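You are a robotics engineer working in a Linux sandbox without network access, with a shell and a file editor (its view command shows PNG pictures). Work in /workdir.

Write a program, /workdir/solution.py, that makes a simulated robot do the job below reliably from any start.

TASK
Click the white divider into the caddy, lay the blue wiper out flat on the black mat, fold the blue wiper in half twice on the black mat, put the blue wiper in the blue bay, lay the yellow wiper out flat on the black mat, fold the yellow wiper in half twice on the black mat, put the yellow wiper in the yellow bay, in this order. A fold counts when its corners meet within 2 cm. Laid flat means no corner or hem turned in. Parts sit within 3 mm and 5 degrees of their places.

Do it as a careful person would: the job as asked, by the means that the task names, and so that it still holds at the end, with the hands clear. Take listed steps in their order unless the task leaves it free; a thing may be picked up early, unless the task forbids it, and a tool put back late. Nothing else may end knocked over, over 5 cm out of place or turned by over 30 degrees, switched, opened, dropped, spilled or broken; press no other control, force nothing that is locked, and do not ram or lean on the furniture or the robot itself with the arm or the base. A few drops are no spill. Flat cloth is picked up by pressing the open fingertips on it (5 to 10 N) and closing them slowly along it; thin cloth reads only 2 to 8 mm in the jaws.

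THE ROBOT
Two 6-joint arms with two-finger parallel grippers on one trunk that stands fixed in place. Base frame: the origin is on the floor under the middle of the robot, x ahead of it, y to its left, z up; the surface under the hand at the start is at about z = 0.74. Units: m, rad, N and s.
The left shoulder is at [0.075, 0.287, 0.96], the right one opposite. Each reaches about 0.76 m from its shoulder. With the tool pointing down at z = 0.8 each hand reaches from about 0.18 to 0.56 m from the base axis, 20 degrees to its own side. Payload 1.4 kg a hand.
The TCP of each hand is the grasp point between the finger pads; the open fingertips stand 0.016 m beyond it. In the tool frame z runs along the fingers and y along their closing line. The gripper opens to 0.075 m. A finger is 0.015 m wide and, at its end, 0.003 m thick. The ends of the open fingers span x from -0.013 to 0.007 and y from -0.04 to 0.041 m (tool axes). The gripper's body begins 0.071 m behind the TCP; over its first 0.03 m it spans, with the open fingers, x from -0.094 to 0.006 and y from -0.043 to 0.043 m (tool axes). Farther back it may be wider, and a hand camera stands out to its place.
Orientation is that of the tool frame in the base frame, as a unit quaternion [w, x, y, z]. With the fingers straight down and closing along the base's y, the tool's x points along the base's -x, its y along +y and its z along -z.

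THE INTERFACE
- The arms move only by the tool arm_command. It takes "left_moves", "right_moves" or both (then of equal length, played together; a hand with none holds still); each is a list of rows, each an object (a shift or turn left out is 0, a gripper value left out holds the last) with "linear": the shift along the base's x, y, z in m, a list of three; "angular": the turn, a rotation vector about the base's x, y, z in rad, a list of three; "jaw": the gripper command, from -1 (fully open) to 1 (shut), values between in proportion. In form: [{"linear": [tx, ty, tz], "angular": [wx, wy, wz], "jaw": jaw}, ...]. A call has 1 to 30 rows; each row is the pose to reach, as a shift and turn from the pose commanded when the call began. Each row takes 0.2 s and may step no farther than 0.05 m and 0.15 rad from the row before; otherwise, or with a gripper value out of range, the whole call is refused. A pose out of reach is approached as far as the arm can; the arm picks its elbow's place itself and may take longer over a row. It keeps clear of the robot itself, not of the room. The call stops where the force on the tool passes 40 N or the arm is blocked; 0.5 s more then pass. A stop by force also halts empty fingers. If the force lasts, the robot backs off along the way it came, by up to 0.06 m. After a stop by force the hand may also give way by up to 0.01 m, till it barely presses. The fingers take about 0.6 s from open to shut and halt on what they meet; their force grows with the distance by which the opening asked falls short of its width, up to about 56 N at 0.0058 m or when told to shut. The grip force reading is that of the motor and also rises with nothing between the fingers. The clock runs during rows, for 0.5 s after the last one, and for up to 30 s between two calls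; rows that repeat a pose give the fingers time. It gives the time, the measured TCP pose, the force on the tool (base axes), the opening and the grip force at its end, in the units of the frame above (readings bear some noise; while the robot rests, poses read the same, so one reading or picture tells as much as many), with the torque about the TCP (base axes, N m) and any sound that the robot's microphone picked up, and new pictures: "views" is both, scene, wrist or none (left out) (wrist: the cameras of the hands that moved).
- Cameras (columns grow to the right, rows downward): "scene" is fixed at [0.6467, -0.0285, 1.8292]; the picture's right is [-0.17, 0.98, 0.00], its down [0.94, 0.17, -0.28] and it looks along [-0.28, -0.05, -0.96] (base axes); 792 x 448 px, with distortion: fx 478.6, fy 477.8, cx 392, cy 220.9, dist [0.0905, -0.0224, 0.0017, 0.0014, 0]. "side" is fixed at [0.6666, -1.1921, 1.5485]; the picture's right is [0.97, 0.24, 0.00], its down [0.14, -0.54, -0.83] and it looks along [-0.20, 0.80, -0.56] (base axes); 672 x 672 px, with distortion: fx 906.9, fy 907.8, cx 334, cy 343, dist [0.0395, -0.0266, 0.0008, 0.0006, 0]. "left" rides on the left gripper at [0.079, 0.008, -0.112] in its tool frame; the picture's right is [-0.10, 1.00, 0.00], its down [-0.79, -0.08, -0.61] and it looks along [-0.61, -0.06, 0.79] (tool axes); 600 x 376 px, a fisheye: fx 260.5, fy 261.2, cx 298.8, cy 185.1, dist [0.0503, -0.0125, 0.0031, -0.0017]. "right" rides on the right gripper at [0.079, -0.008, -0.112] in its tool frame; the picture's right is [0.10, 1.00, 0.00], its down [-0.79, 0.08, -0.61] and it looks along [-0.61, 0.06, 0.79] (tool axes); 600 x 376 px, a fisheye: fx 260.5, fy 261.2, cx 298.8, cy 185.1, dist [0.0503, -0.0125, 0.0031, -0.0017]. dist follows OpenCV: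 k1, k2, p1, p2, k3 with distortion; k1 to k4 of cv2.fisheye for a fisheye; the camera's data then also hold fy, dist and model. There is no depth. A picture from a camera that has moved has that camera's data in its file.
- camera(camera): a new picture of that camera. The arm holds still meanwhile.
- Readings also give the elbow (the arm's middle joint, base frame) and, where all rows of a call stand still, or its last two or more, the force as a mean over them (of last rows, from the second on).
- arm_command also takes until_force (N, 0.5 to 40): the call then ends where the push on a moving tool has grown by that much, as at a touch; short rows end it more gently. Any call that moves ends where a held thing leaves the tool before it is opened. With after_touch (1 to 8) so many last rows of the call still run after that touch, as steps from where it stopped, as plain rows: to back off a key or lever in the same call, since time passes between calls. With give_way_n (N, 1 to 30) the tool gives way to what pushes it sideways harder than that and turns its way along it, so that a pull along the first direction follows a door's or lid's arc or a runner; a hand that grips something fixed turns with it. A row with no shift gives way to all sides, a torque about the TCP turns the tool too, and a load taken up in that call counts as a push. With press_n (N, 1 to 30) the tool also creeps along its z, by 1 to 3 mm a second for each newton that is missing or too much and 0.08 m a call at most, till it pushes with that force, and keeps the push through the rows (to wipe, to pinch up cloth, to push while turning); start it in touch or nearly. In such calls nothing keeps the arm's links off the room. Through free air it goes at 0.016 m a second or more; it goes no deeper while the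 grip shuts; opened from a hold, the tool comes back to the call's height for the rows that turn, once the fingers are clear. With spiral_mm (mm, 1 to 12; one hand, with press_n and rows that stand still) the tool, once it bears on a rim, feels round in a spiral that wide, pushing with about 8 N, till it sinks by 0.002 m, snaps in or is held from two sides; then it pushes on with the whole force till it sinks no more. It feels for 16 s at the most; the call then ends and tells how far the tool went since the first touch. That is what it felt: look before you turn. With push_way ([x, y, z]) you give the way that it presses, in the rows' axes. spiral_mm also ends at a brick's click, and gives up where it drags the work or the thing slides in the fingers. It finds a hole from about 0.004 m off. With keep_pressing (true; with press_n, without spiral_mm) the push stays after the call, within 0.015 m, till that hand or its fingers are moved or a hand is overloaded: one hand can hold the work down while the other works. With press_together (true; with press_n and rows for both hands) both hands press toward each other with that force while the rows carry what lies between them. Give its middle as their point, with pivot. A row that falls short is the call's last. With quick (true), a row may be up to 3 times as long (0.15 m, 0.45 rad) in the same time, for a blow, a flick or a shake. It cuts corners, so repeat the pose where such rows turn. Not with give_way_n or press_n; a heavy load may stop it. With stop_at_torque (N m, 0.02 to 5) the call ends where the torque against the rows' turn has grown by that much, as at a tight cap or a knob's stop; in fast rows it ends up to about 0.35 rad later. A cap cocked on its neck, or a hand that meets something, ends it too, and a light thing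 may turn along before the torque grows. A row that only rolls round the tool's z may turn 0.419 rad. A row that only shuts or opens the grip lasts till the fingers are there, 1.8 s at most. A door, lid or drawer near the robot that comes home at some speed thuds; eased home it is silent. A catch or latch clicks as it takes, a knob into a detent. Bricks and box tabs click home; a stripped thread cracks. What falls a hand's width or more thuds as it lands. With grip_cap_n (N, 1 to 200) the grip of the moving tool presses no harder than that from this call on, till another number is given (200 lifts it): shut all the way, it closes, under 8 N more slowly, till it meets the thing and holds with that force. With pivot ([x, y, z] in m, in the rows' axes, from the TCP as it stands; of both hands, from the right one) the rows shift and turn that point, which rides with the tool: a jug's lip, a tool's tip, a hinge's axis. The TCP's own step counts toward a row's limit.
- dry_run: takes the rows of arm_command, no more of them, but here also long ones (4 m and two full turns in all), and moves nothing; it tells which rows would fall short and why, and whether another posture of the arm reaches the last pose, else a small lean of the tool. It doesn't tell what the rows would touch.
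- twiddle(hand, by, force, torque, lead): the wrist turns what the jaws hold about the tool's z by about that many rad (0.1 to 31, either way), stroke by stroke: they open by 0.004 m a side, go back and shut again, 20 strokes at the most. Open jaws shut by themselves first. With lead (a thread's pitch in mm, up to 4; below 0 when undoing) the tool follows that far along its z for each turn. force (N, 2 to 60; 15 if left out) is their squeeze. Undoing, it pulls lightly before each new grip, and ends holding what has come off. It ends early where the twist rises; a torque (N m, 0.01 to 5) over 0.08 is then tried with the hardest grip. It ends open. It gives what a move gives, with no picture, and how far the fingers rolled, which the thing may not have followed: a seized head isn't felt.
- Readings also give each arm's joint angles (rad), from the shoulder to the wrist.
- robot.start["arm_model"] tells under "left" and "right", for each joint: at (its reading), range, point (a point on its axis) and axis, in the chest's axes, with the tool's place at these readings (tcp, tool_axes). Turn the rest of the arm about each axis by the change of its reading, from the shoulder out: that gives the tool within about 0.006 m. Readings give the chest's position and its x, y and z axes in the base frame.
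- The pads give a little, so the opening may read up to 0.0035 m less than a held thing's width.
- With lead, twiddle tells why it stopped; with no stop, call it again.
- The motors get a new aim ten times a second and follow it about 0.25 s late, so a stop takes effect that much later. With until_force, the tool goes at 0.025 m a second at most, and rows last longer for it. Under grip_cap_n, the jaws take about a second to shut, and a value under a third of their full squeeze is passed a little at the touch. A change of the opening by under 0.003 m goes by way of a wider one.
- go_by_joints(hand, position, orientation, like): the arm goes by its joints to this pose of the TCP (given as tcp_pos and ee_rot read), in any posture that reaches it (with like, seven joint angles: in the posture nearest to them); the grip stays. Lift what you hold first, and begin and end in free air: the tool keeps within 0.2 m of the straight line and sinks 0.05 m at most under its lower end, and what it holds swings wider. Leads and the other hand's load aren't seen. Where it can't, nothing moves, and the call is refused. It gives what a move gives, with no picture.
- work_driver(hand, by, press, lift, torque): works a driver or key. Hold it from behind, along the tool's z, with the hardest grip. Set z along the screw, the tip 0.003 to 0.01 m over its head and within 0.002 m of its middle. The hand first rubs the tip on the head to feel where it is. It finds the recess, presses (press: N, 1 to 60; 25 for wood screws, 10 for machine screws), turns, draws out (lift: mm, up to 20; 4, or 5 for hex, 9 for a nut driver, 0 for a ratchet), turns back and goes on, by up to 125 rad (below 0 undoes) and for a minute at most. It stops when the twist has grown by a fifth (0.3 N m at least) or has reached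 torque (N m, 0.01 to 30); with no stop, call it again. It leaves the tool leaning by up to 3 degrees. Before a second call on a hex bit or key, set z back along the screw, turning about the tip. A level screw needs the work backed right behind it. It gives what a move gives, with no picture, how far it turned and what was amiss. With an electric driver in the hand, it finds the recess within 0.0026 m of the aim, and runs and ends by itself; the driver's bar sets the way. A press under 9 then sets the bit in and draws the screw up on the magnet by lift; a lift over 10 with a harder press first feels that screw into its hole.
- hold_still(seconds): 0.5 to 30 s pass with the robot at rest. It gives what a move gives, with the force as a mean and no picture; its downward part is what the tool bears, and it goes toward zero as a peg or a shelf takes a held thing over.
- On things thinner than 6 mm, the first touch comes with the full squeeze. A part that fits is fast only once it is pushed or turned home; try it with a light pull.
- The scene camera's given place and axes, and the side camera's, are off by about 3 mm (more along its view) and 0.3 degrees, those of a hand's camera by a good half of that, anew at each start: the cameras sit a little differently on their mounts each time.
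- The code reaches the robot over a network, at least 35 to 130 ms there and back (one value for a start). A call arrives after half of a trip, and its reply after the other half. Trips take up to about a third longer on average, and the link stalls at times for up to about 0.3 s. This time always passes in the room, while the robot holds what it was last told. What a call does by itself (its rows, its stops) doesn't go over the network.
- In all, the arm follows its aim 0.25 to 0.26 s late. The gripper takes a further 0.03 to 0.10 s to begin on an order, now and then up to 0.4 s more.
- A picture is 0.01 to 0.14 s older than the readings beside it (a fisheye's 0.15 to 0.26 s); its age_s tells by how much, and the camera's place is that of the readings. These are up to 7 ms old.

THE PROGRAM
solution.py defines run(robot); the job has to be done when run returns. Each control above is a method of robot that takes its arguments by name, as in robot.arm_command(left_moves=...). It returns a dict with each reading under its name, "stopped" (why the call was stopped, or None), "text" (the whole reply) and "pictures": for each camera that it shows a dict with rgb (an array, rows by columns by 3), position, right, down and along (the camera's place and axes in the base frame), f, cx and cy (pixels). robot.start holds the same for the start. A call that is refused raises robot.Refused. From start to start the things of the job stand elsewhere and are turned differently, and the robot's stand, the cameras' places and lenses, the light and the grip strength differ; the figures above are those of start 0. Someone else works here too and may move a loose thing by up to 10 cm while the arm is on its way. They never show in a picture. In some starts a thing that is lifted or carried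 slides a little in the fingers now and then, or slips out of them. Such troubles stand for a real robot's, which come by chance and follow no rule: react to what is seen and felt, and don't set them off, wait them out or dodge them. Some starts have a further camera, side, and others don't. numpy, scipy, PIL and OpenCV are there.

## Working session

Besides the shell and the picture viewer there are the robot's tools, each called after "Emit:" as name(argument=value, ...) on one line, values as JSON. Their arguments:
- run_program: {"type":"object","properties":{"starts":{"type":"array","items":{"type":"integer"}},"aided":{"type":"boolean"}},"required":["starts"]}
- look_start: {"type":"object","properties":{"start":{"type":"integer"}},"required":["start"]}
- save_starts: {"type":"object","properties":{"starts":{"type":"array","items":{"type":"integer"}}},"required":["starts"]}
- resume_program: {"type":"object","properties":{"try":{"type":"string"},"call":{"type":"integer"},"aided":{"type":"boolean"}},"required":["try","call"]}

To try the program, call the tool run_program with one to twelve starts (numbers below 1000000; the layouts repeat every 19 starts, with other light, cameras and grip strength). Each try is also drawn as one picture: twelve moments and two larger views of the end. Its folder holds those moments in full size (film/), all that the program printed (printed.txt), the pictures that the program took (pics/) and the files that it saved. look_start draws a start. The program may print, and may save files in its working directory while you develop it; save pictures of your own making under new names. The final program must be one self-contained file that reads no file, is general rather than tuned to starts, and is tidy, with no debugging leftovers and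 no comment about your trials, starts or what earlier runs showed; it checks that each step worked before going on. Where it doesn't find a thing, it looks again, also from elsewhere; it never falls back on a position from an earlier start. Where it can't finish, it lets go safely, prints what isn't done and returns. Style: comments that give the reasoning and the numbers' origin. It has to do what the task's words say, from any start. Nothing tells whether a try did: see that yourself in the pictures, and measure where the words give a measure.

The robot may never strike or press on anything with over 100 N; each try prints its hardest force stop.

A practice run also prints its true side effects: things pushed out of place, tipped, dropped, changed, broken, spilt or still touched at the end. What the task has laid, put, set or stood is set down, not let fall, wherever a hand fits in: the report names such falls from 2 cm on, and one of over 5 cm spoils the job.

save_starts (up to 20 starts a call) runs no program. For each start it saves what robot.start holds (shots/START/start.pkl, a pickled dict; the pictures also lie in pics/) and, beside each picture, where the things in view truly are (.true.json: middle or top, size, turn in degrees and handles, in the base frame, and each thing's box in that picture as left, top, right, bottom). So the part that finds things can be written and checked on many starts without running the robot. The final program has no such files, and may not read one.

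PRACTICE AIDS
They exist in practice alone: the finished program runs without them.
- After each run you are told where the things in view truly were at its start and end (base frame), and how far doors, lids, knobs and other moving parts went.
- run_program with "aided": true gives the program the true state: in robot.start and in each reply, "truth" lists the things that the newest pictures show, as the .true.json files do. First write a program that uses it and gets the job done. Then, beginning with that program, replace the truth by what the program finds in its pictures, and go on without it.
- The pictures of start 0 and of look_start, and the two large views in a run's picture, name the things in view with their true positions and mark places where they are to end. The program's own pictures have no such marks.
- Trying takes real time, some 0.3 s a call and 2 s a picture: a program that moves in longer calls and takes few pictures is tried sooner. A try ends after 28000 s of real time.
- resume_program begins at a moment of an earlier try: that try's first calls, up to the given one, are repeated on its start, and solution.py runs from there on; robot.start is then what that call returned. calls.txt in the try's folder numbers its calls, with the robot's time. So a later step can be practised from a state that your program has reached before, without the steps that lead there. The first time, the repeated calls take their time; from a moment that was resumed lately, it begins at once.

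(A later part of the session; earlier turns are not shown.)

View /workdir/tmp/a.png

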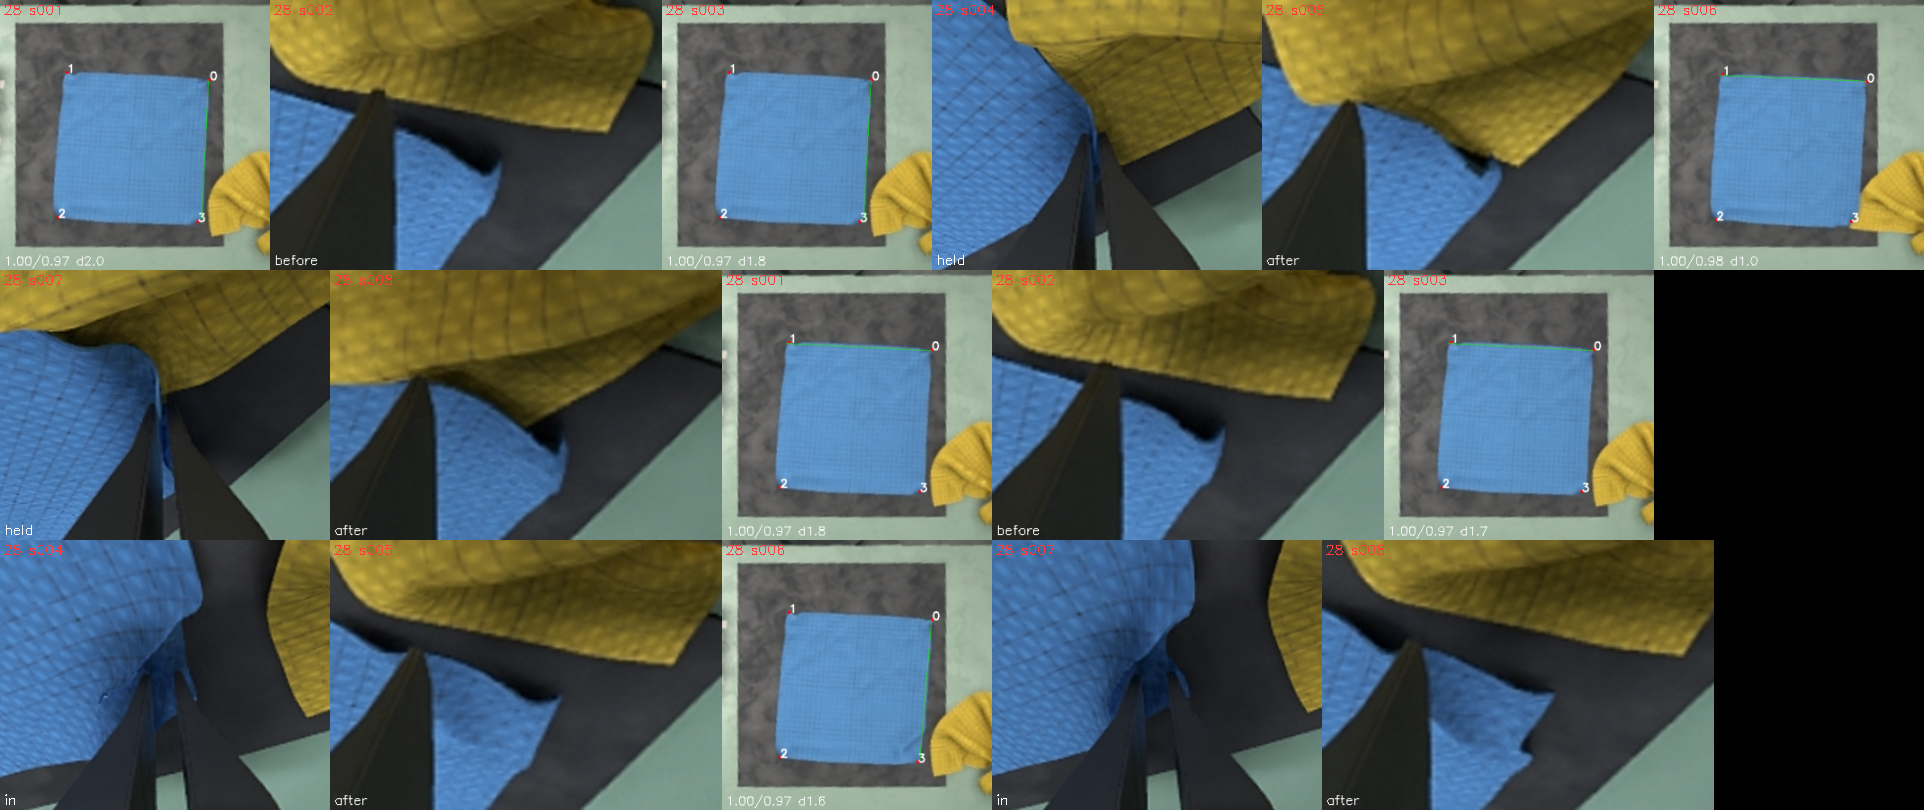

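```bash
cd /workdir && ls && wc -l *.py && cat 10_geometry.py 30_arms.py
```

```text
__pycache__
dev.py
ex.py
lg
lib0.py
mock.py
parts
pics
runs
shots
show.py
sn.py
solution.py
start0
t1.py
t2.py
t3.py
t4.py
t5.py
t6.py
t7.py
t8.py
t_col.py
t_err.py
t_loc.py
tmp
vis.py
  265 dev.py
  160 ex.py
   32 lib0.py
   35 mock.py
   15 show.py
   13 sn.py
   17 solution.py
   13 t1.py
   10 t2.py
   39 t3.py
   12 t4.py
   15 t5.py
   15 t6.py
   15 t7.py
   11 t8.py
   38 t_col.py
   23 t_err.py
   18 t_loc.py
   72 vis.py
  818 totalcat: 10_geometry.py: No such file or directory
cat: 30_arms.py: No such file or directory
```

```bash
cd /workdir && cat 40_bench.py 60_outline.py
```

```text
cat: 40_bench.py: No such file or directory
cat: 60_outline.py: No such file or directory
```

```bash
cd /workdir && cat 70_handling.py 75_flat.py; cat solution.py
```

```text
import sys; sys.path.insert(0,'/workdir')
from dev import *
@guard
def run(robot):
    fix_start(robot); w=Workplace(robot); f=LayFlat(w,'blue'); a=w.arms; o=f.see(); h='left'; H=a.hand[h]
    def peek(l):
        p=own('blue')[3]; a.travel({h:H.leaning(at(p,0.775)+[-0.01,0.06,0],tool(-60,20))},gap=OPEN,views='wrist'); c=a.look(h); u,v=project(c,own('blue')[3]).astype(int)
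        save(cv2.resize(c['rgb'][max(v-60,0):v+50,u-80:u+80],None,fx=2.5,fy=2.5,interpolation=cv2.INTER_CUBIC),l); show('blue')
    peek('before')
    def corner(): o=f.see(); return min(o.corners,key=lambda k:norm(k.tip-own('blue')[3]))
    for k in range(2):
        K=corner()
        if runno()==65:
            g=min(f.corner_grips(h,K),key=lambda g:abs(wrap(g.out-K.inward-180))+g.tilt/10); f.scoop({h:g},hold=0.004); tipview(a.picture(h),'held'); a.rise([h],0.02); f.let_go([h])
        else:
            d=toward(K.inward); P={h:H.pose(f.surface(K.tip+d*0.02),H.bearing(K.tip),10)}; f.touch(P,0.01,3); p,R=a.where(h); a.move({h:(p+d*0.035,R)},speed=0.04,press_n=3,views='wrist'); tipview(a.picture(h),'in'); a.move({h:(p,R)},speed=0.04,press_n=3); a.rise([h],0.05)
        peek('after')cat: 70_handling.py: No such file or directory
cat: 75_flat.py: No such file or directory
```

```bash
cd /workdir/parts && wc -l * && cat 10_geometry.py 30_arms.py
```

```text
  128 10_geometry.py
   98 20_landmarks.py
  306 30_arms.py
  187 40_bench.py
  202 50_divider.py
   87 60_outline.py
  128 70_handling.py
   88 75_flat.py
 1224 total
import itertools
import re

import cv2
import numpy as np
from scipy.ndimage import binary_fill_holes, gaussian_filter1d, maximum_filter1d
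from scipy.spatial.transform import Rotation

# ----------------------------------------------------------------------------------------------
# Geometry and cameras. Lengths are in m; headings and tilts are in degrees.
# ----------------------------------------------------------------------------------------------

TABLE_Z = 0.74  # from the robot's description
UP = np.array([0.0, 0.0, 1.0])
norm = np.linalg.norm


class Trouble(Exception):
    """A step could not be done."""


def need(result, otherwise):
    """Pass a result on, or end the step where there is none."""
    if result is None or result is False or result is np.False_:
        raise Trouble(otherwise)
    return result


def listed(item):
    return item if isinstance(item, list) else [item]


def wrap(angle, period=360):
    return (angle + period / 2) % period - period / 2


def heading(v):
    return np.degrees(np.arctan2(v[1], v[0]))


def toward(angle):
    return np.array([np.cos(np.radians(angle)), np.sin(np.radians(angle)), 0.0])


def unit(v):
    return np.asarray(v, float) / (norm(v) + 1e-12)


def at(point, z):
    return np.array([point[0], point[1], z])


def mix(a, b, share):
    return a + (b - a) * share


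def rectangle(middle, length, width, angle):
    """Corners, anticlockwise, of a level rectangle whose length lies along the heading."""
    u, v = toward(angle) * length / 2, toward(angle + 90) * width / 2
    return middle + np.array([-u - v, u - v, u + v, v - u])


def depth_inside(polygon, points):
    """How far each point lies inside a convex anticlockwise polygon (below 0: outside)."""
    a = np.asarray(polygon)[:, :2]
    along = np.roll(a, -1, axis=0) - a
    inward = np.column_stack([-along[:, 1], along[:, 0]]) / norm(along, axis=1)[:, None]
    return (np.asarray(points)[..., :2] @ inward.T - (a * inward).sum(1)).min(-1)


def project(cam, points):
    """Pixels of points in the base frame, by OpenCV's two lens models."""
    d = np.asarray(points, float) - cam["position"]
    x, y, z = d @ cam["right"], d @ cam["down"], d @ cam["along"]
    k = cam.get("dist", np.zeros(5))
    if cam.get("model") == "fisheye":
        r = np.hypot(x, y) + 1e-12
        t = np.arctan2(r, z)
        t2 = t * t
        s = t * (1 + t2 * (k[0] + t2 * (k[1] + t2 * (k[2] + t2 * k[3])))) / r
        u, v = x * s, y * s
    else:
        a, b = x / z, y / z
        r2 = a * a + b * b
        s = 1 + r2 * (k[0] + r2 * (k[1] + r2 * k[4]))
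        u = a * s + 2 * k[2] * a * b + k[3] * (r2 + 2 * a * a)
        v = b * s + k[2] * (r2 + 2 * b * b) + 2 * k[3] * a * b
    return np.stack([cam["f"] * u + cam["cx"], cam.get("fy", cam["f"]) * v + cam["cy"]], -1)


def sample(image, pixels):
    pixels = pixels.astype(np.float32)
    return cv2.remap(image, pixels[..., 0], pixels[..., 1], cv2.INTER_LINEAR)


def displaced(cam, error, pivot):
    """The camera turned by the rotation vector error[:3] about pivot and shifted by error[3:]."""
    turn = Rotation.from_rotvec(error[:3]).as_matrix()
    axes = {name: turn @ cam[name] for name in ("right", "down", "along")}
    return dict(cam, position=pivot + turn @ (cam["position"] - pivot) + error[3:], **axes)


class TopView:
    """A picture redrawn on a level plane: rows run along the base's x, columns along its y."""

    def __init__(self, cam, low, high, z, pitch):
        self.low, self.z, self.pitch = np.asarray(low[:2], float), z, pitch
        self.points = self.grid(low, high, z, pitch)
        pixels = project(cam, self.points)
        self.rgb = sample(cam["rgb"].astype(np.float32), pixels)
        self.seen = sample(cam["clear"].astype(np.float32), pixels) > 0.99
        self.seen &= (self.points - cam["position"]) @ cam["along"] > 0

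    @staticmethod
    def grid(low, high, z, pitch):
        x, y = np.meshgrid(np.arange(low[0], high[0], pitch), np.arange(low[1], high[1], pitch),
                           indexing="ij")
        return np.stack([x, y, np.full_like(x, z)], -1)

    def place(self, cells):
        """Base-frame points of OpenCV (column, row) cells."""
        xy = self.low + np.reshape(cells, (-1, 2))[:, ::-1] * self.pitch
        return np.column_stack([xy, np.full(len(xy), self.z)])

    def cell(self, points):
        return ((np.asarray(points)[..., :2] - self.low) / self.pitch)[..., ::-1]


# ----------------------------------------------------------------------------------------------
# The arms. A pose is (place of the fingertips, orientation of the tool).
# ----------------------------------------------------------------------------------------------

HANDS = ("left", "right")
SIDE = {"left": 1, "right": -1}
TIP = np.array([-0.003, 0.0, 0.016])  # middle of the fingers' ends, from the TCP, in tool axes
OPEN = 0.075
POINT_DOWN = Rotation.from_matrix(np.diag([-1.0, 1.0, -1.0]))
# Link lengths and joint ranges, read off robot.start["arm_model"].
SHOULDER_OUT, SHOULDER_Z, UPPER_ARM, FOREARM, WRIST_LINK = 0.02, 0.96, 0.264, 0.2522, 0.074
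WRIST_FROM_TCP = np.array([-0.0442, 0.0, -0.1665])
# The hand's camera hangs under a tool that leans outward: at this tilt it clears the table by 2 cm.
LOW_TILT = 38
TRAVEL_Z = TABLE_Z + 0.075  # the divider and a crumpled wiper stand up to 66 mm high


def tool(yaw, tilt=0.0):
    """Fingers down, closing across the heading yaw, their tips leaning that way by tilt."""
    return Rotation.from_euler("ZY", [yaw, -tilt], degrees=True) * POINT_DOWN


def yaw_and_tilt(turn):
    across, fingers = turn.as_matrix().T[1:]
    yaw = wrap(heading(across) - 90)
    return yaw, np.degrees(np.arctan2(fingers @ toward(yaw), -fingers[2]))


def hands_apart(poses):
    """Whether two grippers keep clear, each taken as 6 cm balls round body, camera and wrist."""
    balls = np.array([(-0.055, 0, -0.09), (0, 0, -0.09), (0.06, 0, -0.115), WRIST_FROM_TCP])
    one, other = (tip + turn.apply(balls - TIP) for tip, turn in poses)
    return norm(one[:, None] - other, axis=-1).min() > 0.12


class Hand:
    """One arm's reach, and what its camera has shown about the error of its readings."""

    # The error (rotation vector, shift) is taken as offsets of the six joints, plus the scene
    # camera's own offset, plus a part that changes over a hand's width, plus the gears' play.
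    JOINT_SPREAD = np.radians([1.5, 2.5, 3.5, 4.0, 1.5, 2.5]) ** 2
    FRAME_SPREAD = np.diag([0.006] * 3 + [0.006] * 3) ** 2
    LOCAL_SPREAD = np.diag([0.005] * 3 + [0.002] * 3) ** 2
    PLAY_SPREAD = np.diag([0.003] * 3 + [0.0015] * 3) ** 2

    def __init__(self, name, start):
        self.name = name
        self.base = at(start["arm_model"][name]["point"][0], SHOULDER_Z)
        self.sightings, self.weights = [], []

    def posture(self, tip, turn):
        """Inverse kinematics: least room to a joint's end (rad), the joints' axes and places."""
        axes = turn.as_matrix()
        wrist = tip + axes @ (WRIST_FROM_TCP - TIP)
        out = unit(at(wrist - self.base, 0))
        across = np.array([-out[1], out[0], 0.0])
        pitch = np.arctan2(axes[:, 2] @ out, axes[2, 2]) % (2 * np.pi)
        shoulder = self.base + SHOULDER_OUT * out
        knuckle = wrist - WRIST_LINK * (np.sin(pitch) * out + np.cos(pitch) * UP)
        span = knuckle - shoulder
        cosine = (span @ span - UPPER_ARM ** 2 - FOREARM ** 2) / (2 * UPPER_ARM * FOREARM)
        bend = np.arccos(min(max(cosine, -1), 1))
        lift = np.arctan2(span @ out, span[2]) - np.arctan2(FOREARM * np.sin(bend),
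                                                            UPPER_ARM + FOREARM * np.cos(bend))
        elbow = shoulder + UPPER_ARM * (np.sin(lift) * out + np.cos(lift) * UP)
        swing = np.sin(pitch) * UP - np.cos(pitch) * out
        # The elbow reads 0.24 rad when straight; it is kept 0.3 rad short of that singularity.
        room = min(bend - 0.3, 2.814 - bend, 2.059 - lift, 1.535 + lift,
                   1.535 - abs(pitch - lift - bend - 0.24),
                   2.059 - np.arccos(min(max(-axes[:, 0] @ swing, -1), 1)))
        return (room, np.array([UP, across, across, across, swing, axes[:, 2]]),
                np.array([self.base, shoulder, elbow, knuckle, wrist, wrist]))

    def bearing(self, point):
        return heading(point - self.base)

    def least_tilt(self, tip, yaw, least=0):
        """The least tilt with which the fingertips reach a place, or None."""
        if self.bearing(tip) * SIDE[self.name] < -57:
            return None  # farther across, the forearm would meet the trunk
        most = min(80, LOW_TILT + 250 * max(tip[2] - TABLE_Z - 0.01, 0))
        error = self.error(tip, tool(yaw, least))
        read_tip, undo = tip - error[3:], Rotation.from_rotvec(-error[:3])
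        for tilt in np.arange(min(least, most), most + 1, 2):
            if self.posture(read_tip, undo * tool(yaw, tilt))[0] > 0.13:
                return tilt
        return None

    def pose(self, tip, yaw, least=0):
        tilt = self.least_tilt(tip, yaw, least)
        return tip, tool(yaw, max(least, LOW_TILT) if tilt is None else tilt)

    def leaning(self, tip, turn):
        """The pose with its fingertips leant outward just as far as the reach needs."""
        axis = toward(self.bearing(tip) - 90)
        for angle in np.radians(np.arange(0, 62, 2)):
            pose = tip, Rotation.from_rotvec(angle * axis) * turn
            if self.posture(*self.corrected(pose, -1))[0] > 0.13:
                break
        return pose

    def _features(self, tip, turn):
        _, axes, places = self.posture(tip, turn)
        jacobian = np.hstack([axes, np.cross(axes, tip - places)]).T
        return jacobian, np.concatenate([tip / 0.12, turn.as_matrix().ravel() / 1.2])

    def _kinship(self, a, b):
        near = np.exp(-0.5 * np.sum((a[1] - b[1]) ** 2))
        return (a[0] * self.JOINT_SPREAD) @ b[0].T + self.FRAME_SPREAD + near * self.LOCAL_SPREAD

    def error(self, tip, turn):
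        """The expected error of the readings at a pose (Gaussian process regression)."""
        if not self.sightings:
            return np.zeros(6)
        here = self._features(tip, turn)
        error = sum(self._kinship(here, s[0]) @ w for s, w in zip(self.sightings, self.weights))
        # The play stays as last seen so long as the hand has hardly moved.
        still = np.exp(-0.5 * np.sum((here[1] - self.sightings[-1][0][1]) ** 2) / 0.6 ** 2)
        return error + still * self.PLAY_SPREAD @ self.weights[-1]

    def learn(self, tip, turn, error, spread):
        self.sightings = self.sightings[-19:] + [(self._features(tip, turn), error, spread)]
        matrix = np.block([[self._kinship(a[0], b[0]) + (a is b) * (a[2] + self.PLAY_SPREAD)
                            for b in self.sightings] for a in self.sightings])
        errors = np.concatenate([s[1] for s in self.sightings])
        self.weights = np.linalg.solve(matrix, errors).reshape(-1, 6)

    def corrected(self, pose, sign):
        """From a read pose to the true one (sign 1), or back (sign -1)."""
        error = sign * self.error(*pose)
        return pose[0] + error[3:], Rotation.from_rotvec(error[:3]) * pose[1]


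class Arms:
    """Moves the hands to true poses and gives pictures with true camera places."""

    def __init__(self, robot):
        self.robot, self.reply = robot, robot.start
        self.hand = {name: Hand(name, robot.start) for name in HANDS}
        self.commanded = {name: self.read(name) for name in HANDS}
        self.landmarks = self.grey_patch = None
        self.tint = {}

    def read(self, name):
        w, x, y, z = self.reply[name + "_ee_rot"]
        turn = Rotation.from_quat([x, y, z, w])
        return self.reply[name + "_tcp_pos"] + turn.apply(TIP), turn

    def where(self, name):
        return self.hand[name].corrected(self.read(name), 1)

    def gap(self, name):
        return self.reply[name + "_finger_gap"]

    def heard(self):
        return self.reply["text"].partition("heard:")[2].partition("\n")[0]

    def push(self, name):
        """How hard the hand bears on what is under it."""
        return self.reply.get(name + "_mean force", self.reply[name + "_force"])[2]

    def play(self, rows, views=None, **options):
        """Play each hand's rows of (fingertips, orientation, opening), given as they are read.

        Tells whether all of them were reached.
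        """
        first, count = 0, len(next(iter(rows.values())))
        if "press_n" in options:
            options["push_way"] = [0, 0, -1]  # along leaning fingers it would skid
        while first < count:
            call = dict(options)
            for name in rows:
                tip, turn = self.commanded[name]
                moves = call[name + "_moves"] = []
                for to, to_turn, gap in rows[name][first:first + 30]:
                    shift = to - to_turn.apply(TIP) - tip + turn.apply(TIP)
                    moves.append({"linear": shift.tolist(),
                                  "angular": (to_turn * turn.inv()).as_rotvec().tolist()})
                    if gap is not None:
                        moves[-1]["jaw"] = float(np.clip(1 - 2 * gap / OPEN, -1, 1))
                    self.commanded[name] = to, to_turn
            if views and first + 30 >= count:
                call["views"] = views
            self.reply = self.robot.arm_command(**call)
            text = self.reply["text"]
            short = bool(self.reply["stopped"]) or "out of reach" in text
            if short or "press_n" in options:
                self.settle(rows)
            # Cloth that only settles in the jaws stops a call too; the caller checks its grip.
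            stirred = re.search(r"stopped in row (\d+).*left the tool", text)
            if short and not stirred:
                return False
            first += int(stirred[1]) if stirred else 30
        return True

    def move(self, ways, **options):
        """Move hands together through true poses: ways holds a pose or a list for each hand."""
        return self.glide({name: [self.hand[name].corrected(pose, -1) for pose in listed(way)]
                           for name, way in ways.items()}, **options)

    def glide(self, ways, speed=0.15, gap=None, rest=0, **options):
        """The same for poses as they are read; rest rows at the end let the arm catch up."""
        rows, last = {name: [] for name in ways}, dict(self.commanded)
        gaps = gap if isinstance(gap, dict) else dict.fromkeys(ways, gap)
        for stage in zip(*map(listed, ways.values())):
            goal = dict(zip(ways, stage))
            shift = {name: goal[name][0] - last[name][0] for name in ways}
            swing = {name: (goal[name][1] * last[name][1].inv()).as_rotvec() for name in ways}
            # A row lasts 0.2 s and may turn 0.15 rad.
            count = max(int(max(norm(shift[name]) / (0.2 * speed), norm(swing[name]) / 0.12))
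                        for name in ways) + 1
            for name, share in itertools.product(ways, np.arange(1, count + 1) / count):
                rows[name].append((last[name][0] + share * shift[name],
                                   Rotation.from_rotvec(share * swing[name]) * last[name][1],
                                   gaps[name]))
            last = goal
        if options.get("views"):
            rest = max(rest, 3)  # the arm and the picture are each a quarter of a second late
        return self.play({name: r + r[-1:] * rest for name, r in rows.items()}, **options)

    def travel(self, goals, **options):
        """Go to poses in arcs round the shoulders, high enough to pass over everything."""
        ways = {}
        for name, (goal, goal_turn) in goals.items():
            hand, ends = self.hand[name], (self.where(name), (goal, goal_turn))
            floor = TRAVEL_Z if norm((goal - ends[0][0])[:2]) > 0.03 else 0
            ends = [(hand.bearing(tip), norm((tip - hand.base)[:2]), max(tip[2], floor),
                     *yaw_and_tilt(turn)) for tip, turn in ends]
            ways[name] = [hand.leaning(at(hand.base + radius * toward(bearing), z), tool(yaw, tilt))
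                          for bearing, radius, z, yaw, tilt in np.linspace(*ends, 5)]
            ways[name].append((goal, goal_turn))
        done = self.move(ways, speed=0.22, rest=1, **options)
        self.settle(goals)
        return done

    def stay(self, names, gaps, **options):
        """Hold the pose for one row for each opening in gaps (None leaves the fingers be)."""
        return self.play({name: [(*self.commanded[name], gap) for gap in gaps] for name in names},
                         **options)

    def rise(self, names, height, **options):
        """Lift straight up, leaning the tool only where the reach needs it."""
        poses = {name: self.where(name) for name in names}
        done = self.move({name: self.hand[name].leaning(tip + height * UP, turn)
                          for name, (tip, turn) in poses.items()}, **options)
        self.settle(names)
        return done

    def settle(self, names):
        """In free air the arm rests where it is told: this sheds what pressing left unknown."""
        self.commanded.update({name: self.read(name) for name in names})

    def picture(self, camera):
        """The picture that came with the last move, or a new one, without its colour cast."""
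        cam = self.reply["pictures"].pop(camera, None)
        cam = dict(cam or self.robot.camera(camera=camera)["pictures"][camera])
        cam["clear"] = np.ones(cam["rgb"].shape[:2], bool)
        if camera in HANDS:
            cam["clear"] = clear_of_gripper(cam, *self.read(camera), self.gap(camera))
        if camera not in self.tint and self.grey_patch is not None:
            seen = sample(cam["rgb"] * cam["clear"][..., None], project(cam, self.grey_patch))
            grey = seen[(seen.min(-1) > 25) & (seen.min(-1) > 0.7 * seen.max(-1))]
            if len(grey) > 400:
                self.tint[camera] = np.float32(grey.mean() / grey.mean(0))
        cam["rgb"] = cam["rgb"] * self.tint.get(camera, np.ones(3, np.float32))
        return cam

    def look(self, name, landmarks=None):
        """A picture of the hand's camera at its true place; the hand learns from it."""
        cam, hand, (tip, turn) = self.picture(name), self.hand[name], self.read(name)
        guess = hand.error(tip, turn)
        edges = (landmarks or self.landmarks)(displaced(cam, guess, tip)["position"])
        # Unseen, the hand may be 6 degrees (30 pixels) off; later, a degree or two.
        angle, shift, reaches = 0.06, 0.012, (30, 20, 10, 5, 3, 3)
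        if len(hand.sightings) > 1:
            angle, shift, reaches = 0.015, 0.006, (12, 7, 4, 3)
        error, information, fitted = fit_edges(lambda x: displaced(cam, x, tip), edge_layers(cam),
                                               edges, guess,
                                               np.diag([angle] * 3 + [shift] * 3) ** 2, reaches)
        if len(fitted) >= 35:
            hand.learn(tip, turn, error, np.linalg.inv(information / 2 + np.eye(6) * 100))
        cam["located"] = len(fitted) >= 100
        if not cam["located"]:
            error = hand.error(tip, turn)
        cam["hand"] = tip + error[3:], Rotation.from_rotvec(error[:3]) * turn
        return displaced(cam, error, tip)


def clear_of_gripper(cam, tip, turn, gap):
    """The pixels of a hand's camera that lie inside its image circle and beside the gripper."""
    g = gap / 2
    # Hulls, in tool axes, that just cover a finger and the gripper's body in the picture.
    finger = np.array([(0.004, g - 0.001, 0.018), (0.004, g + 0.005, 0.018),
                       (0.008, g + 0.013, -0.03), (0.012, g + 0.021, -0.068),
                       (0.004, g + 0.02, -0.082), (-0.055, g - 0.002, -0.068),
                       (0.008, g - 0.001, -0.068)])
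    body = [(0.008, s * y, z) for s in (1, -1)
            for y, z in ((0.044, -0.071), (0, -0.071), (0.04, -0.095), (0.03, -0.125))]
    clear = np.zeros(cam["rgb"].shape[:2], np.uint8)
    cv2.circle(clear, (round(cam["cx"]), round(cam["cy"])), clear.shape[1] // 2 - 2, 1, -1)
    for solid in (finger, finger * [1, -1, 1], body):
        pixels = project(cam, tip + turn.apply(solid - TIP))
        cv2.fillConvexPoly(clear, cv2.convexHull(pixels.astype(np.int32)), 0)
    return clear > 0
```

```bash
cd /workdir/parts && cat 40_bench.py 60_outline.py
```

```text
# ----------------------------------------------------------------------------------------------
# The rigid things on the bench. Their sizes were measured on the parts themselves.
# ----------------------------------------------------------------------------------------------

MAT_SIZE, MAT_Z = (0.43, 0.40), TABLE_Z + 0.003
CADDY_SIZE, CADDY_FLOOR_Z, CADDY_RIM_Z = (0.374, 0.184), TABLE_Z + 0.004, TABLE_Z + 0.036
LABEL_SIZE, LABEL_Z, BAY_OFFSET = (0.15, 0.15), TABLE_Z + 0.007, 0.096  # one on each bay's floor
BENCH_LOW, BENCH_HIGH = (0.1, -0.85), (1.0, 0.8)  # a little more than the two arms can reach
PARKED = {name: (np.array([0.11, 0.57 * SIDE[name], 0.93]), tool(65 * SIDE[name]))
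          for name in HANDS}  # beside the robot, where no arm hides the bench


def seek(view, score, angles):
    """Place, heading and value of the best match of a pattern of rectangles.

    score(mean) gives the pattern's value at each cell, where mean(image, size, ahead, aside)
    is the image's mean over a rectangle that lies so far from the cell in the pattern's axes.
    """
    def mean(image, size, ahead=0.0, aside=0.0):
        cells = int(np.hypot(abs(ahead) + size[0] / 2, abs(aside) + size[1] / 2) / view.pitch) + 1
        x, y = np.mgrid[-cells:cells + 1, -cells:cells + 1] * view.pitch
        c, s, _ = toward(angle)
        inside = np.minimum(size[0] / 2 - np.abs(c * x + s * y - ahead),
                            size[1] / 2 - np.abs(c * y - s * x - aside))
        kernel = np.clip(inside / view.pitch + 0.5, 0, 1)
        return cv2.filter2D(image.astype(np.float32), -1, kernel / kernel.sum())

    best = (None, None, -np.inf)
    for angle in angles:
        value = score(mean)
        cell = np.unravel_index(value.argmax(), value.shape)
        if value[cell] > best[2]:
            best = (view.points[cell], float(angle), float(value[cell]))
    return best


def largest_blob(mask):
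    count, labels, stats, _ = cv2.connectedComponentsWithStats(mask.astype(np.uint8))
    return labels == 1 + stats[1:, cv2.CC_STAT_AREA].argmax() if count > 1 else mask


def morph(mask, operation, cells):
    disc = cv2.getStructuringElement(cv2.MORPH_ELLIPSE, (2 * cells + 1,) * 2)
    return cv2.morphologyEx(mask.astype(np.uint8), operation, disc) > 0


def fit_level(cam, edges, middle, reaches=(6, 4, 3, 2)):
    """How far edges must be shifted and turned about middle to fit, and how many then do."""
    def cam_of(x):
        return displaced(cam, -np.array([0, 0, x[2], x[0], x[1], 0]), middle + at(x, 0))

    x, _, fitted = fit_edges(cam_of, edge_layers(cam), edges, np.zeros(3),
                             np.diag([0.02, 0.02, 0.1]) ** 2, reaches)
    return at(x, 0), np.degrees(x[2]), fitted


class Bench:
    """Where the table top, the mat and the caddy are."""

    def __init__(self, cam):
        view = TopView(cam, BENCH_LOW, BENCH_HIGH, MAT_Z, 0.005)
        green = largest_blob(morph(greenish(view.rgb, 0.1) & view.seen, cv2.MORPH_OPEN, 2))
        if green.sum() * view.pitch ** 2 < 0.1:
            raise Trouble("the table top is not in view")
        dark = (view.rgb.max(-1) < 0.65 * np.median(view.rgb[green, 1])) & view.seen
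        dark = np.where(coloured(view.rgb), 0.7, dark)  # a wiper may be lying on it
        rim = np.add(MAT_SIZE, 0.1)
        middle, angle, _ = seek(view, lambda mean: mean(dark, MAT_SIZE) + 2 * mean(green, rim)
                                - 2 * mean(green, MAT_SIZE), range(-90, 90, 3))
        shift, turn, fitted = fit_level(cam, self._mat_edges(middle, angle), middle)
        if len(fitted) < 80:  # of about 200 points round the mat
            raise Trouble("the mat is not in view")
        self.mat, self.mat_angle = middle + shift, angle + turn
        self.mat_outline = rectangle(self.mat, *MAT_SIZE, self.mat_angle)
        self.table, table_edges = self._table(cam, view.points[green])
        self.fixed_edges = np.vstack([self._mat_edges(self.mat, self.mat_angle), *table_edges])
        self.caddy = self.caddy_angle = None

    @staticmethod
    def _mat_edges(middle, angle):
        return edge_points(rectangle(middle, *MAT_SIZE, angle), False, GREEN_EDGE, 0.008)

    @staticmethod
    def _table(cam, green_points):
        """The table top's outline, and those stretches of its sides that show clearly."""
        middle, size, angle = cv2.minAreaRect(green_points[:, :2].astype(np.float32))
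        outline = rectangle(at(middle, TABLE_Z), *size, angle)
        edges, sides = edge_points(outline, True, GREEN_EDGE, 0.015), []
        for quarter in range(4):
            side = edges[edges[:, 3:6] @ toward(angle + 90 * quarter) > 0.9]
            pivot = side[:, :3].mean(0)
            shift, turn, fitted = fit_level(cam, side, pivot)
            spin = Rotation.from_euler("z", turn, degrees=True)
            side[:, :3] = pivot + shift + spin.apply(side[:, :3] - pivot)
            if len(fitted) >= 20:
                sides.append(side[fitted.min():fitted.max() + 1])
        return outline, sides

    @staticmethod
    def caddy_edges(middle, angle, eye):
        """The caddy's outline and its labels' borders, so far as the walls let eye see them."""
        middle = at(middle, LABEL_Z)
        walls = edge_points(rectangle(middle, *CADDY_SIZE, angle), False, GREEN_EDGE, 0.008)
        from_outside = ((eye - walls[:, :3]) * walls[:, 3:6]).sum(1) > 0
        walls[:, 2] = np.where(from_outside, TABLE_Z, CADDY_RIM_Z)
        labels = np.vstack([edge_points(rectangle(middle + s * BAY_OFFSET * toward(angle),
                                                  *LABEL_SIZE, angle), True, LABEL_EDGE, 0.005)
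                            for s in (1, -1)])
        at_rim = mix(labels[:, :3], eye, (CADDY_RIM_Z - LABEL_Z) / (eye[2] - LABEL_Z))
        in_sight = depth_inside(rectangle(middle, *CADDY_SIZE, angle), at_rim) > 0.007
        return np.vstack([walls, labels[in_sight]])

    def find_caddy(self, cam):
        """The caddy is a frame of dark walls round two labels; it heads to the yellow one."""
        view = TopView(cam, BENCH_LOW, BENCH_HIGH, mix(TABLE_Z, CADDY_RIM_Z, 0.5), 0.005)
        light = np.log(view.rgb.max(-1) + 20)
        light[~view.seen] = np.median(light[view.seen])
        length, width = CADDY_SIZE

        def frame(mean):
            def wall(size, ahead, aside):
                inner, on, outer = (mean(light, size, ahead + d * np.sign(ahead),
                                         aside + d * np.sign(aside)) for d in (-0.04, -0.004, 0.02))
                return np.clip(np.minimum(inner, outer) - on, 0, 0.5)
            return sum(wall((0.008, 0.12), s * length / 2, 0) + wall((0.3, 0.008), 0, s * width / 2)
                       for s in (1, -1)) / 2

        middle, angle, value = seek(view, frame, range(-90, 90, 3))
        if value < 0.6:  # four plain walls give 1
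            raise Trouble("the caddy is not in view")
        middle = at(middle, CADDY_FLOOR_Z)
        shift, turn, _ = fit_level(cam, self.caddy_edges(middle, angle, cam["position"]), middle)
        middle, angle = middle + shift, angle + turn
        warmth = (view.rgb[..., 0] - view.rgb[..., 2]) * np.sign((view.points - middle)
                                                                 @ toward(angle))
        if warmth[depth_inside(rectangle(middle, *CADDY_SIZE, angle), view.points) > 0].sum() < 0:
            angle = wrap(angle + 180)
        self.caddy, self.caddy_angle = middle, angle

    def caddy_outline(self):
        return rectangle(self.caddy, *CADDY_SIZE, self.caddy_angle)

    def bay(self, colour):
        return self.caddy + toward(self.caddy_angle) * BAY_OFFSET * (-1 if colour == "blue" else 1)

    def ground(self, point):
        return MAT_Z if depth_inside(self.mat_outline, point) > 0 else TABLE_Z

    def caddy_landmarks(self, eye):
        return self.caddy_edges(self.caddy, self.caddy_angle, eye)

    def landmarks(self, eye):
        return np.vstack([self.fixed_edges, self.caddy_landmarks(eye)])


class Workplace:
    """The arms together with what they know of the bench."""

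    def __init__(self, robot):
        self.arms = Arms(robot)
        self.bench = Bench(self.overview())
        self.arms.grey_patch = TopView.grid(self.bench.mat - 0.14, self.bench.mat + 0.14, MAT_Z,
                                            0.005)
        cam = self.overview()  # now without its colour cast
        self.bench = Bench(cam)
        self.bench.find_caddy(cam)
        self.arms.landmarks = self.bench.landmarks

    def park(self, names=HANDS, views=None):
        away = {name: PARKED[name] for name in names
                if norm(self.arms.where(name)[0] - PARKED[name][0]) > 0.05}
        if away:
            self.arms.travel(away, views=views)

    def overview(self):
        self.park(views="scene")
        return self.arms.picture("scene")

    def viewpoints(self, name):
        """Pictures in which to seek a thing: the scene camera's, then a hand's from high up."""
        yield self.overview()
        for yaw in (0, -45 * SIDE[name], 30 * SIDE[name]):
            tip = at(self.arms.hand[name].base + 0.3 * toward(yaw), TABLE_Z + 0.2)
            self.arms.travel({name: (tip, tool(yaw))}, gap=OPEN, views="wrist")
            yield self.arms.look(name)


# ----------------------------------------------------------------------------------------------
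# Seeing a wiper: a square of stiffish cloth, known by its colour and read by its outline.
# ----------------------------------------------------------------------------------------------

WIPER_SIDE, PLY = 0.285, 0.0025


def cloth_mask(view, colour):
    """Where a top view shows the colour, with the border halfway through the lens's blur."""
    red, _, blue = np.moveaxis(cv2.GaussianBlur(view.rgb, (0, 0), 1), -1, 0)
    # Blue cloth has about 0.45 of the ratio below, yellow 0.65, the table and the mat 0.
    tint, least = (blue - red, 0.25) if colour == "blue" else (red - blue, 0.38)
    rough, blur = tint / (blue + red + 20) > least, round(0.003 / view.pitch)
    border = morph(rough, cv2.MORPH_GRADIENT, blur)
    full = cv2.dilate(tint, np.ones((2 * blur + 5,) * 2))
    return np.where(border, tint > 0.45 * full, rough) & view.seen


class Corner:
    """A corner of an outline, with the directions in which its two edges leave it."""

    def __init__(self, points, index):
        # The edges are read from 6 to 24 mm off the corner, where the lens has not rounded them.
        edges = [points[(index + s * np.arange(3, 13)) % len(points)] for s in (1, -1)]
        self.ahead, self.back = (unit(np.polyfit(np.arange(10), e, 1)[0]) for e in edges)
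        self.index, self.tip = index, points[index]
        self.angle = (heading(self.back) - heading(self.ahead)) % 360
        self.inward = heading(self.ahead) + self.angle / 2
        normals = np.cross(UP, [self.ahead, self.back])
        offsets = [(e - self.tip) @ n for e, n in zip(edges, normals)]
        beyond = np.linalg.lstsq(normals, np.mean(offsets, 1), rcond=0.2)[0]
        self.tip = self.tip + beyond
        # A corner of the cloth itself is square and pointed; the end of a pleat is round.
        self.doubt = (((self.angle - 90) / 22) ** 2 + (max(norm(beyond) - 0.002, 0) / 0.003) ** 2
                      + (np.std(offsets, 1).max() / 0.0008) ** 2)


class Outline:
    """What shows of a wiper from above."""

    STEP = 0.002

    def __init__(self, view, mask):
        self.view, self.mask = view, mask
        self.share = mask.sum() * (view.pitch / WIPER_SIDE) ** 2  # 1 when it lies flat
        self.middle = view.points[mask].mean(0)
        self.depth = cv2.distanceTransform(mask.astype(np.uint8), cv2.DIST_L2, 5) * view.pitch
        contours, _ = cv2.findContours(mask.astype(np.uint8), cv2.RETR_EXTERNAL,
                                       cv2.CHAIN_APPROX_NONE)
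        ring = gaussian_filter1d(view.place(max(contours, key=len)), 1.5, axis=0, mode="wrap")
        way = np.cumsum(norm(ring - np.roll(ring, 1, axis=0), axis=1))
        self.points = np.column_stack([np.interp(np.arange(0, way[-1], self.STEP), way, axis,
                                                 period=way[-1]) for axis in ring.T])
        ahead, back = (np.roll(self.points, s, axis=0) - self.points for s in (-8, 8))
        self.bend = wrap(heading(ahead.T) - heading(-back.T))  # anticlockwise: above 0 if convex
        peaks = (self.bend == maximum_filter1d(self.bend, 15, mode="wrap")) & (self.bend > 35)
        self.corners = [Corner(self.points, index) for index in np.flatnonzero(peaks)]

    @classmethod
    def find(cls, cam, bench, colour):
        """The largest patch of the colour that lies on the table and not in the caddy, or None."""
        view = TopView(cam, bench.table.min(0) - 0.08, bench.table.max(0) + 0.03, MAT_Z + PLY, 0.001)
        mask = cloth_mask(view, colour) & (depth_inside(bench.caddy_outline(), view.points) < 0)
        count, labels = cv2.connectedComponents(morph(mask, cv2.MORPH_OPEN, 2).astype(np.uint8))
        areas = np.bincount(labels.ravel()) * view.pitch ** 2
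        for label in sorted(range(1, count), key=lambda label: -areas[label]):
            patch = labels == label
            if areas[label] < 0.08 * WIPER_SIDE ** 2:
                break
            if depth_inside(bench.table, view.points[patch].mean(0)) > 0.01:
                return cls(view, binary_fill_holes(patch))
        return None

    def hems(self):
        """(doubt, corner, next corner) for stretches that may be a whole hem, likeliest first."""
        found = []
        for first, second in itertools.permutations(self.corners, 2):
            steps = (second.index - first.index) % len(self.points)
            short = WIPER_SIDE - steps * self.STEP  # waves take up some of its length
            if -0.03 < short < 0.15:
                bend = np.roll(self.bend, -first.index)[10:steps - 9]
                kinks = (min(bend.min(), 0) / 30) ** 2 + (max(bend.max(), 0) / 60) ** 2
                found.append((first.doubt + second.doubt + kinks + (short / 0.06) ** 2,
                              first, second))
        return sorted(found, key=lambda hem: hem[0])
```

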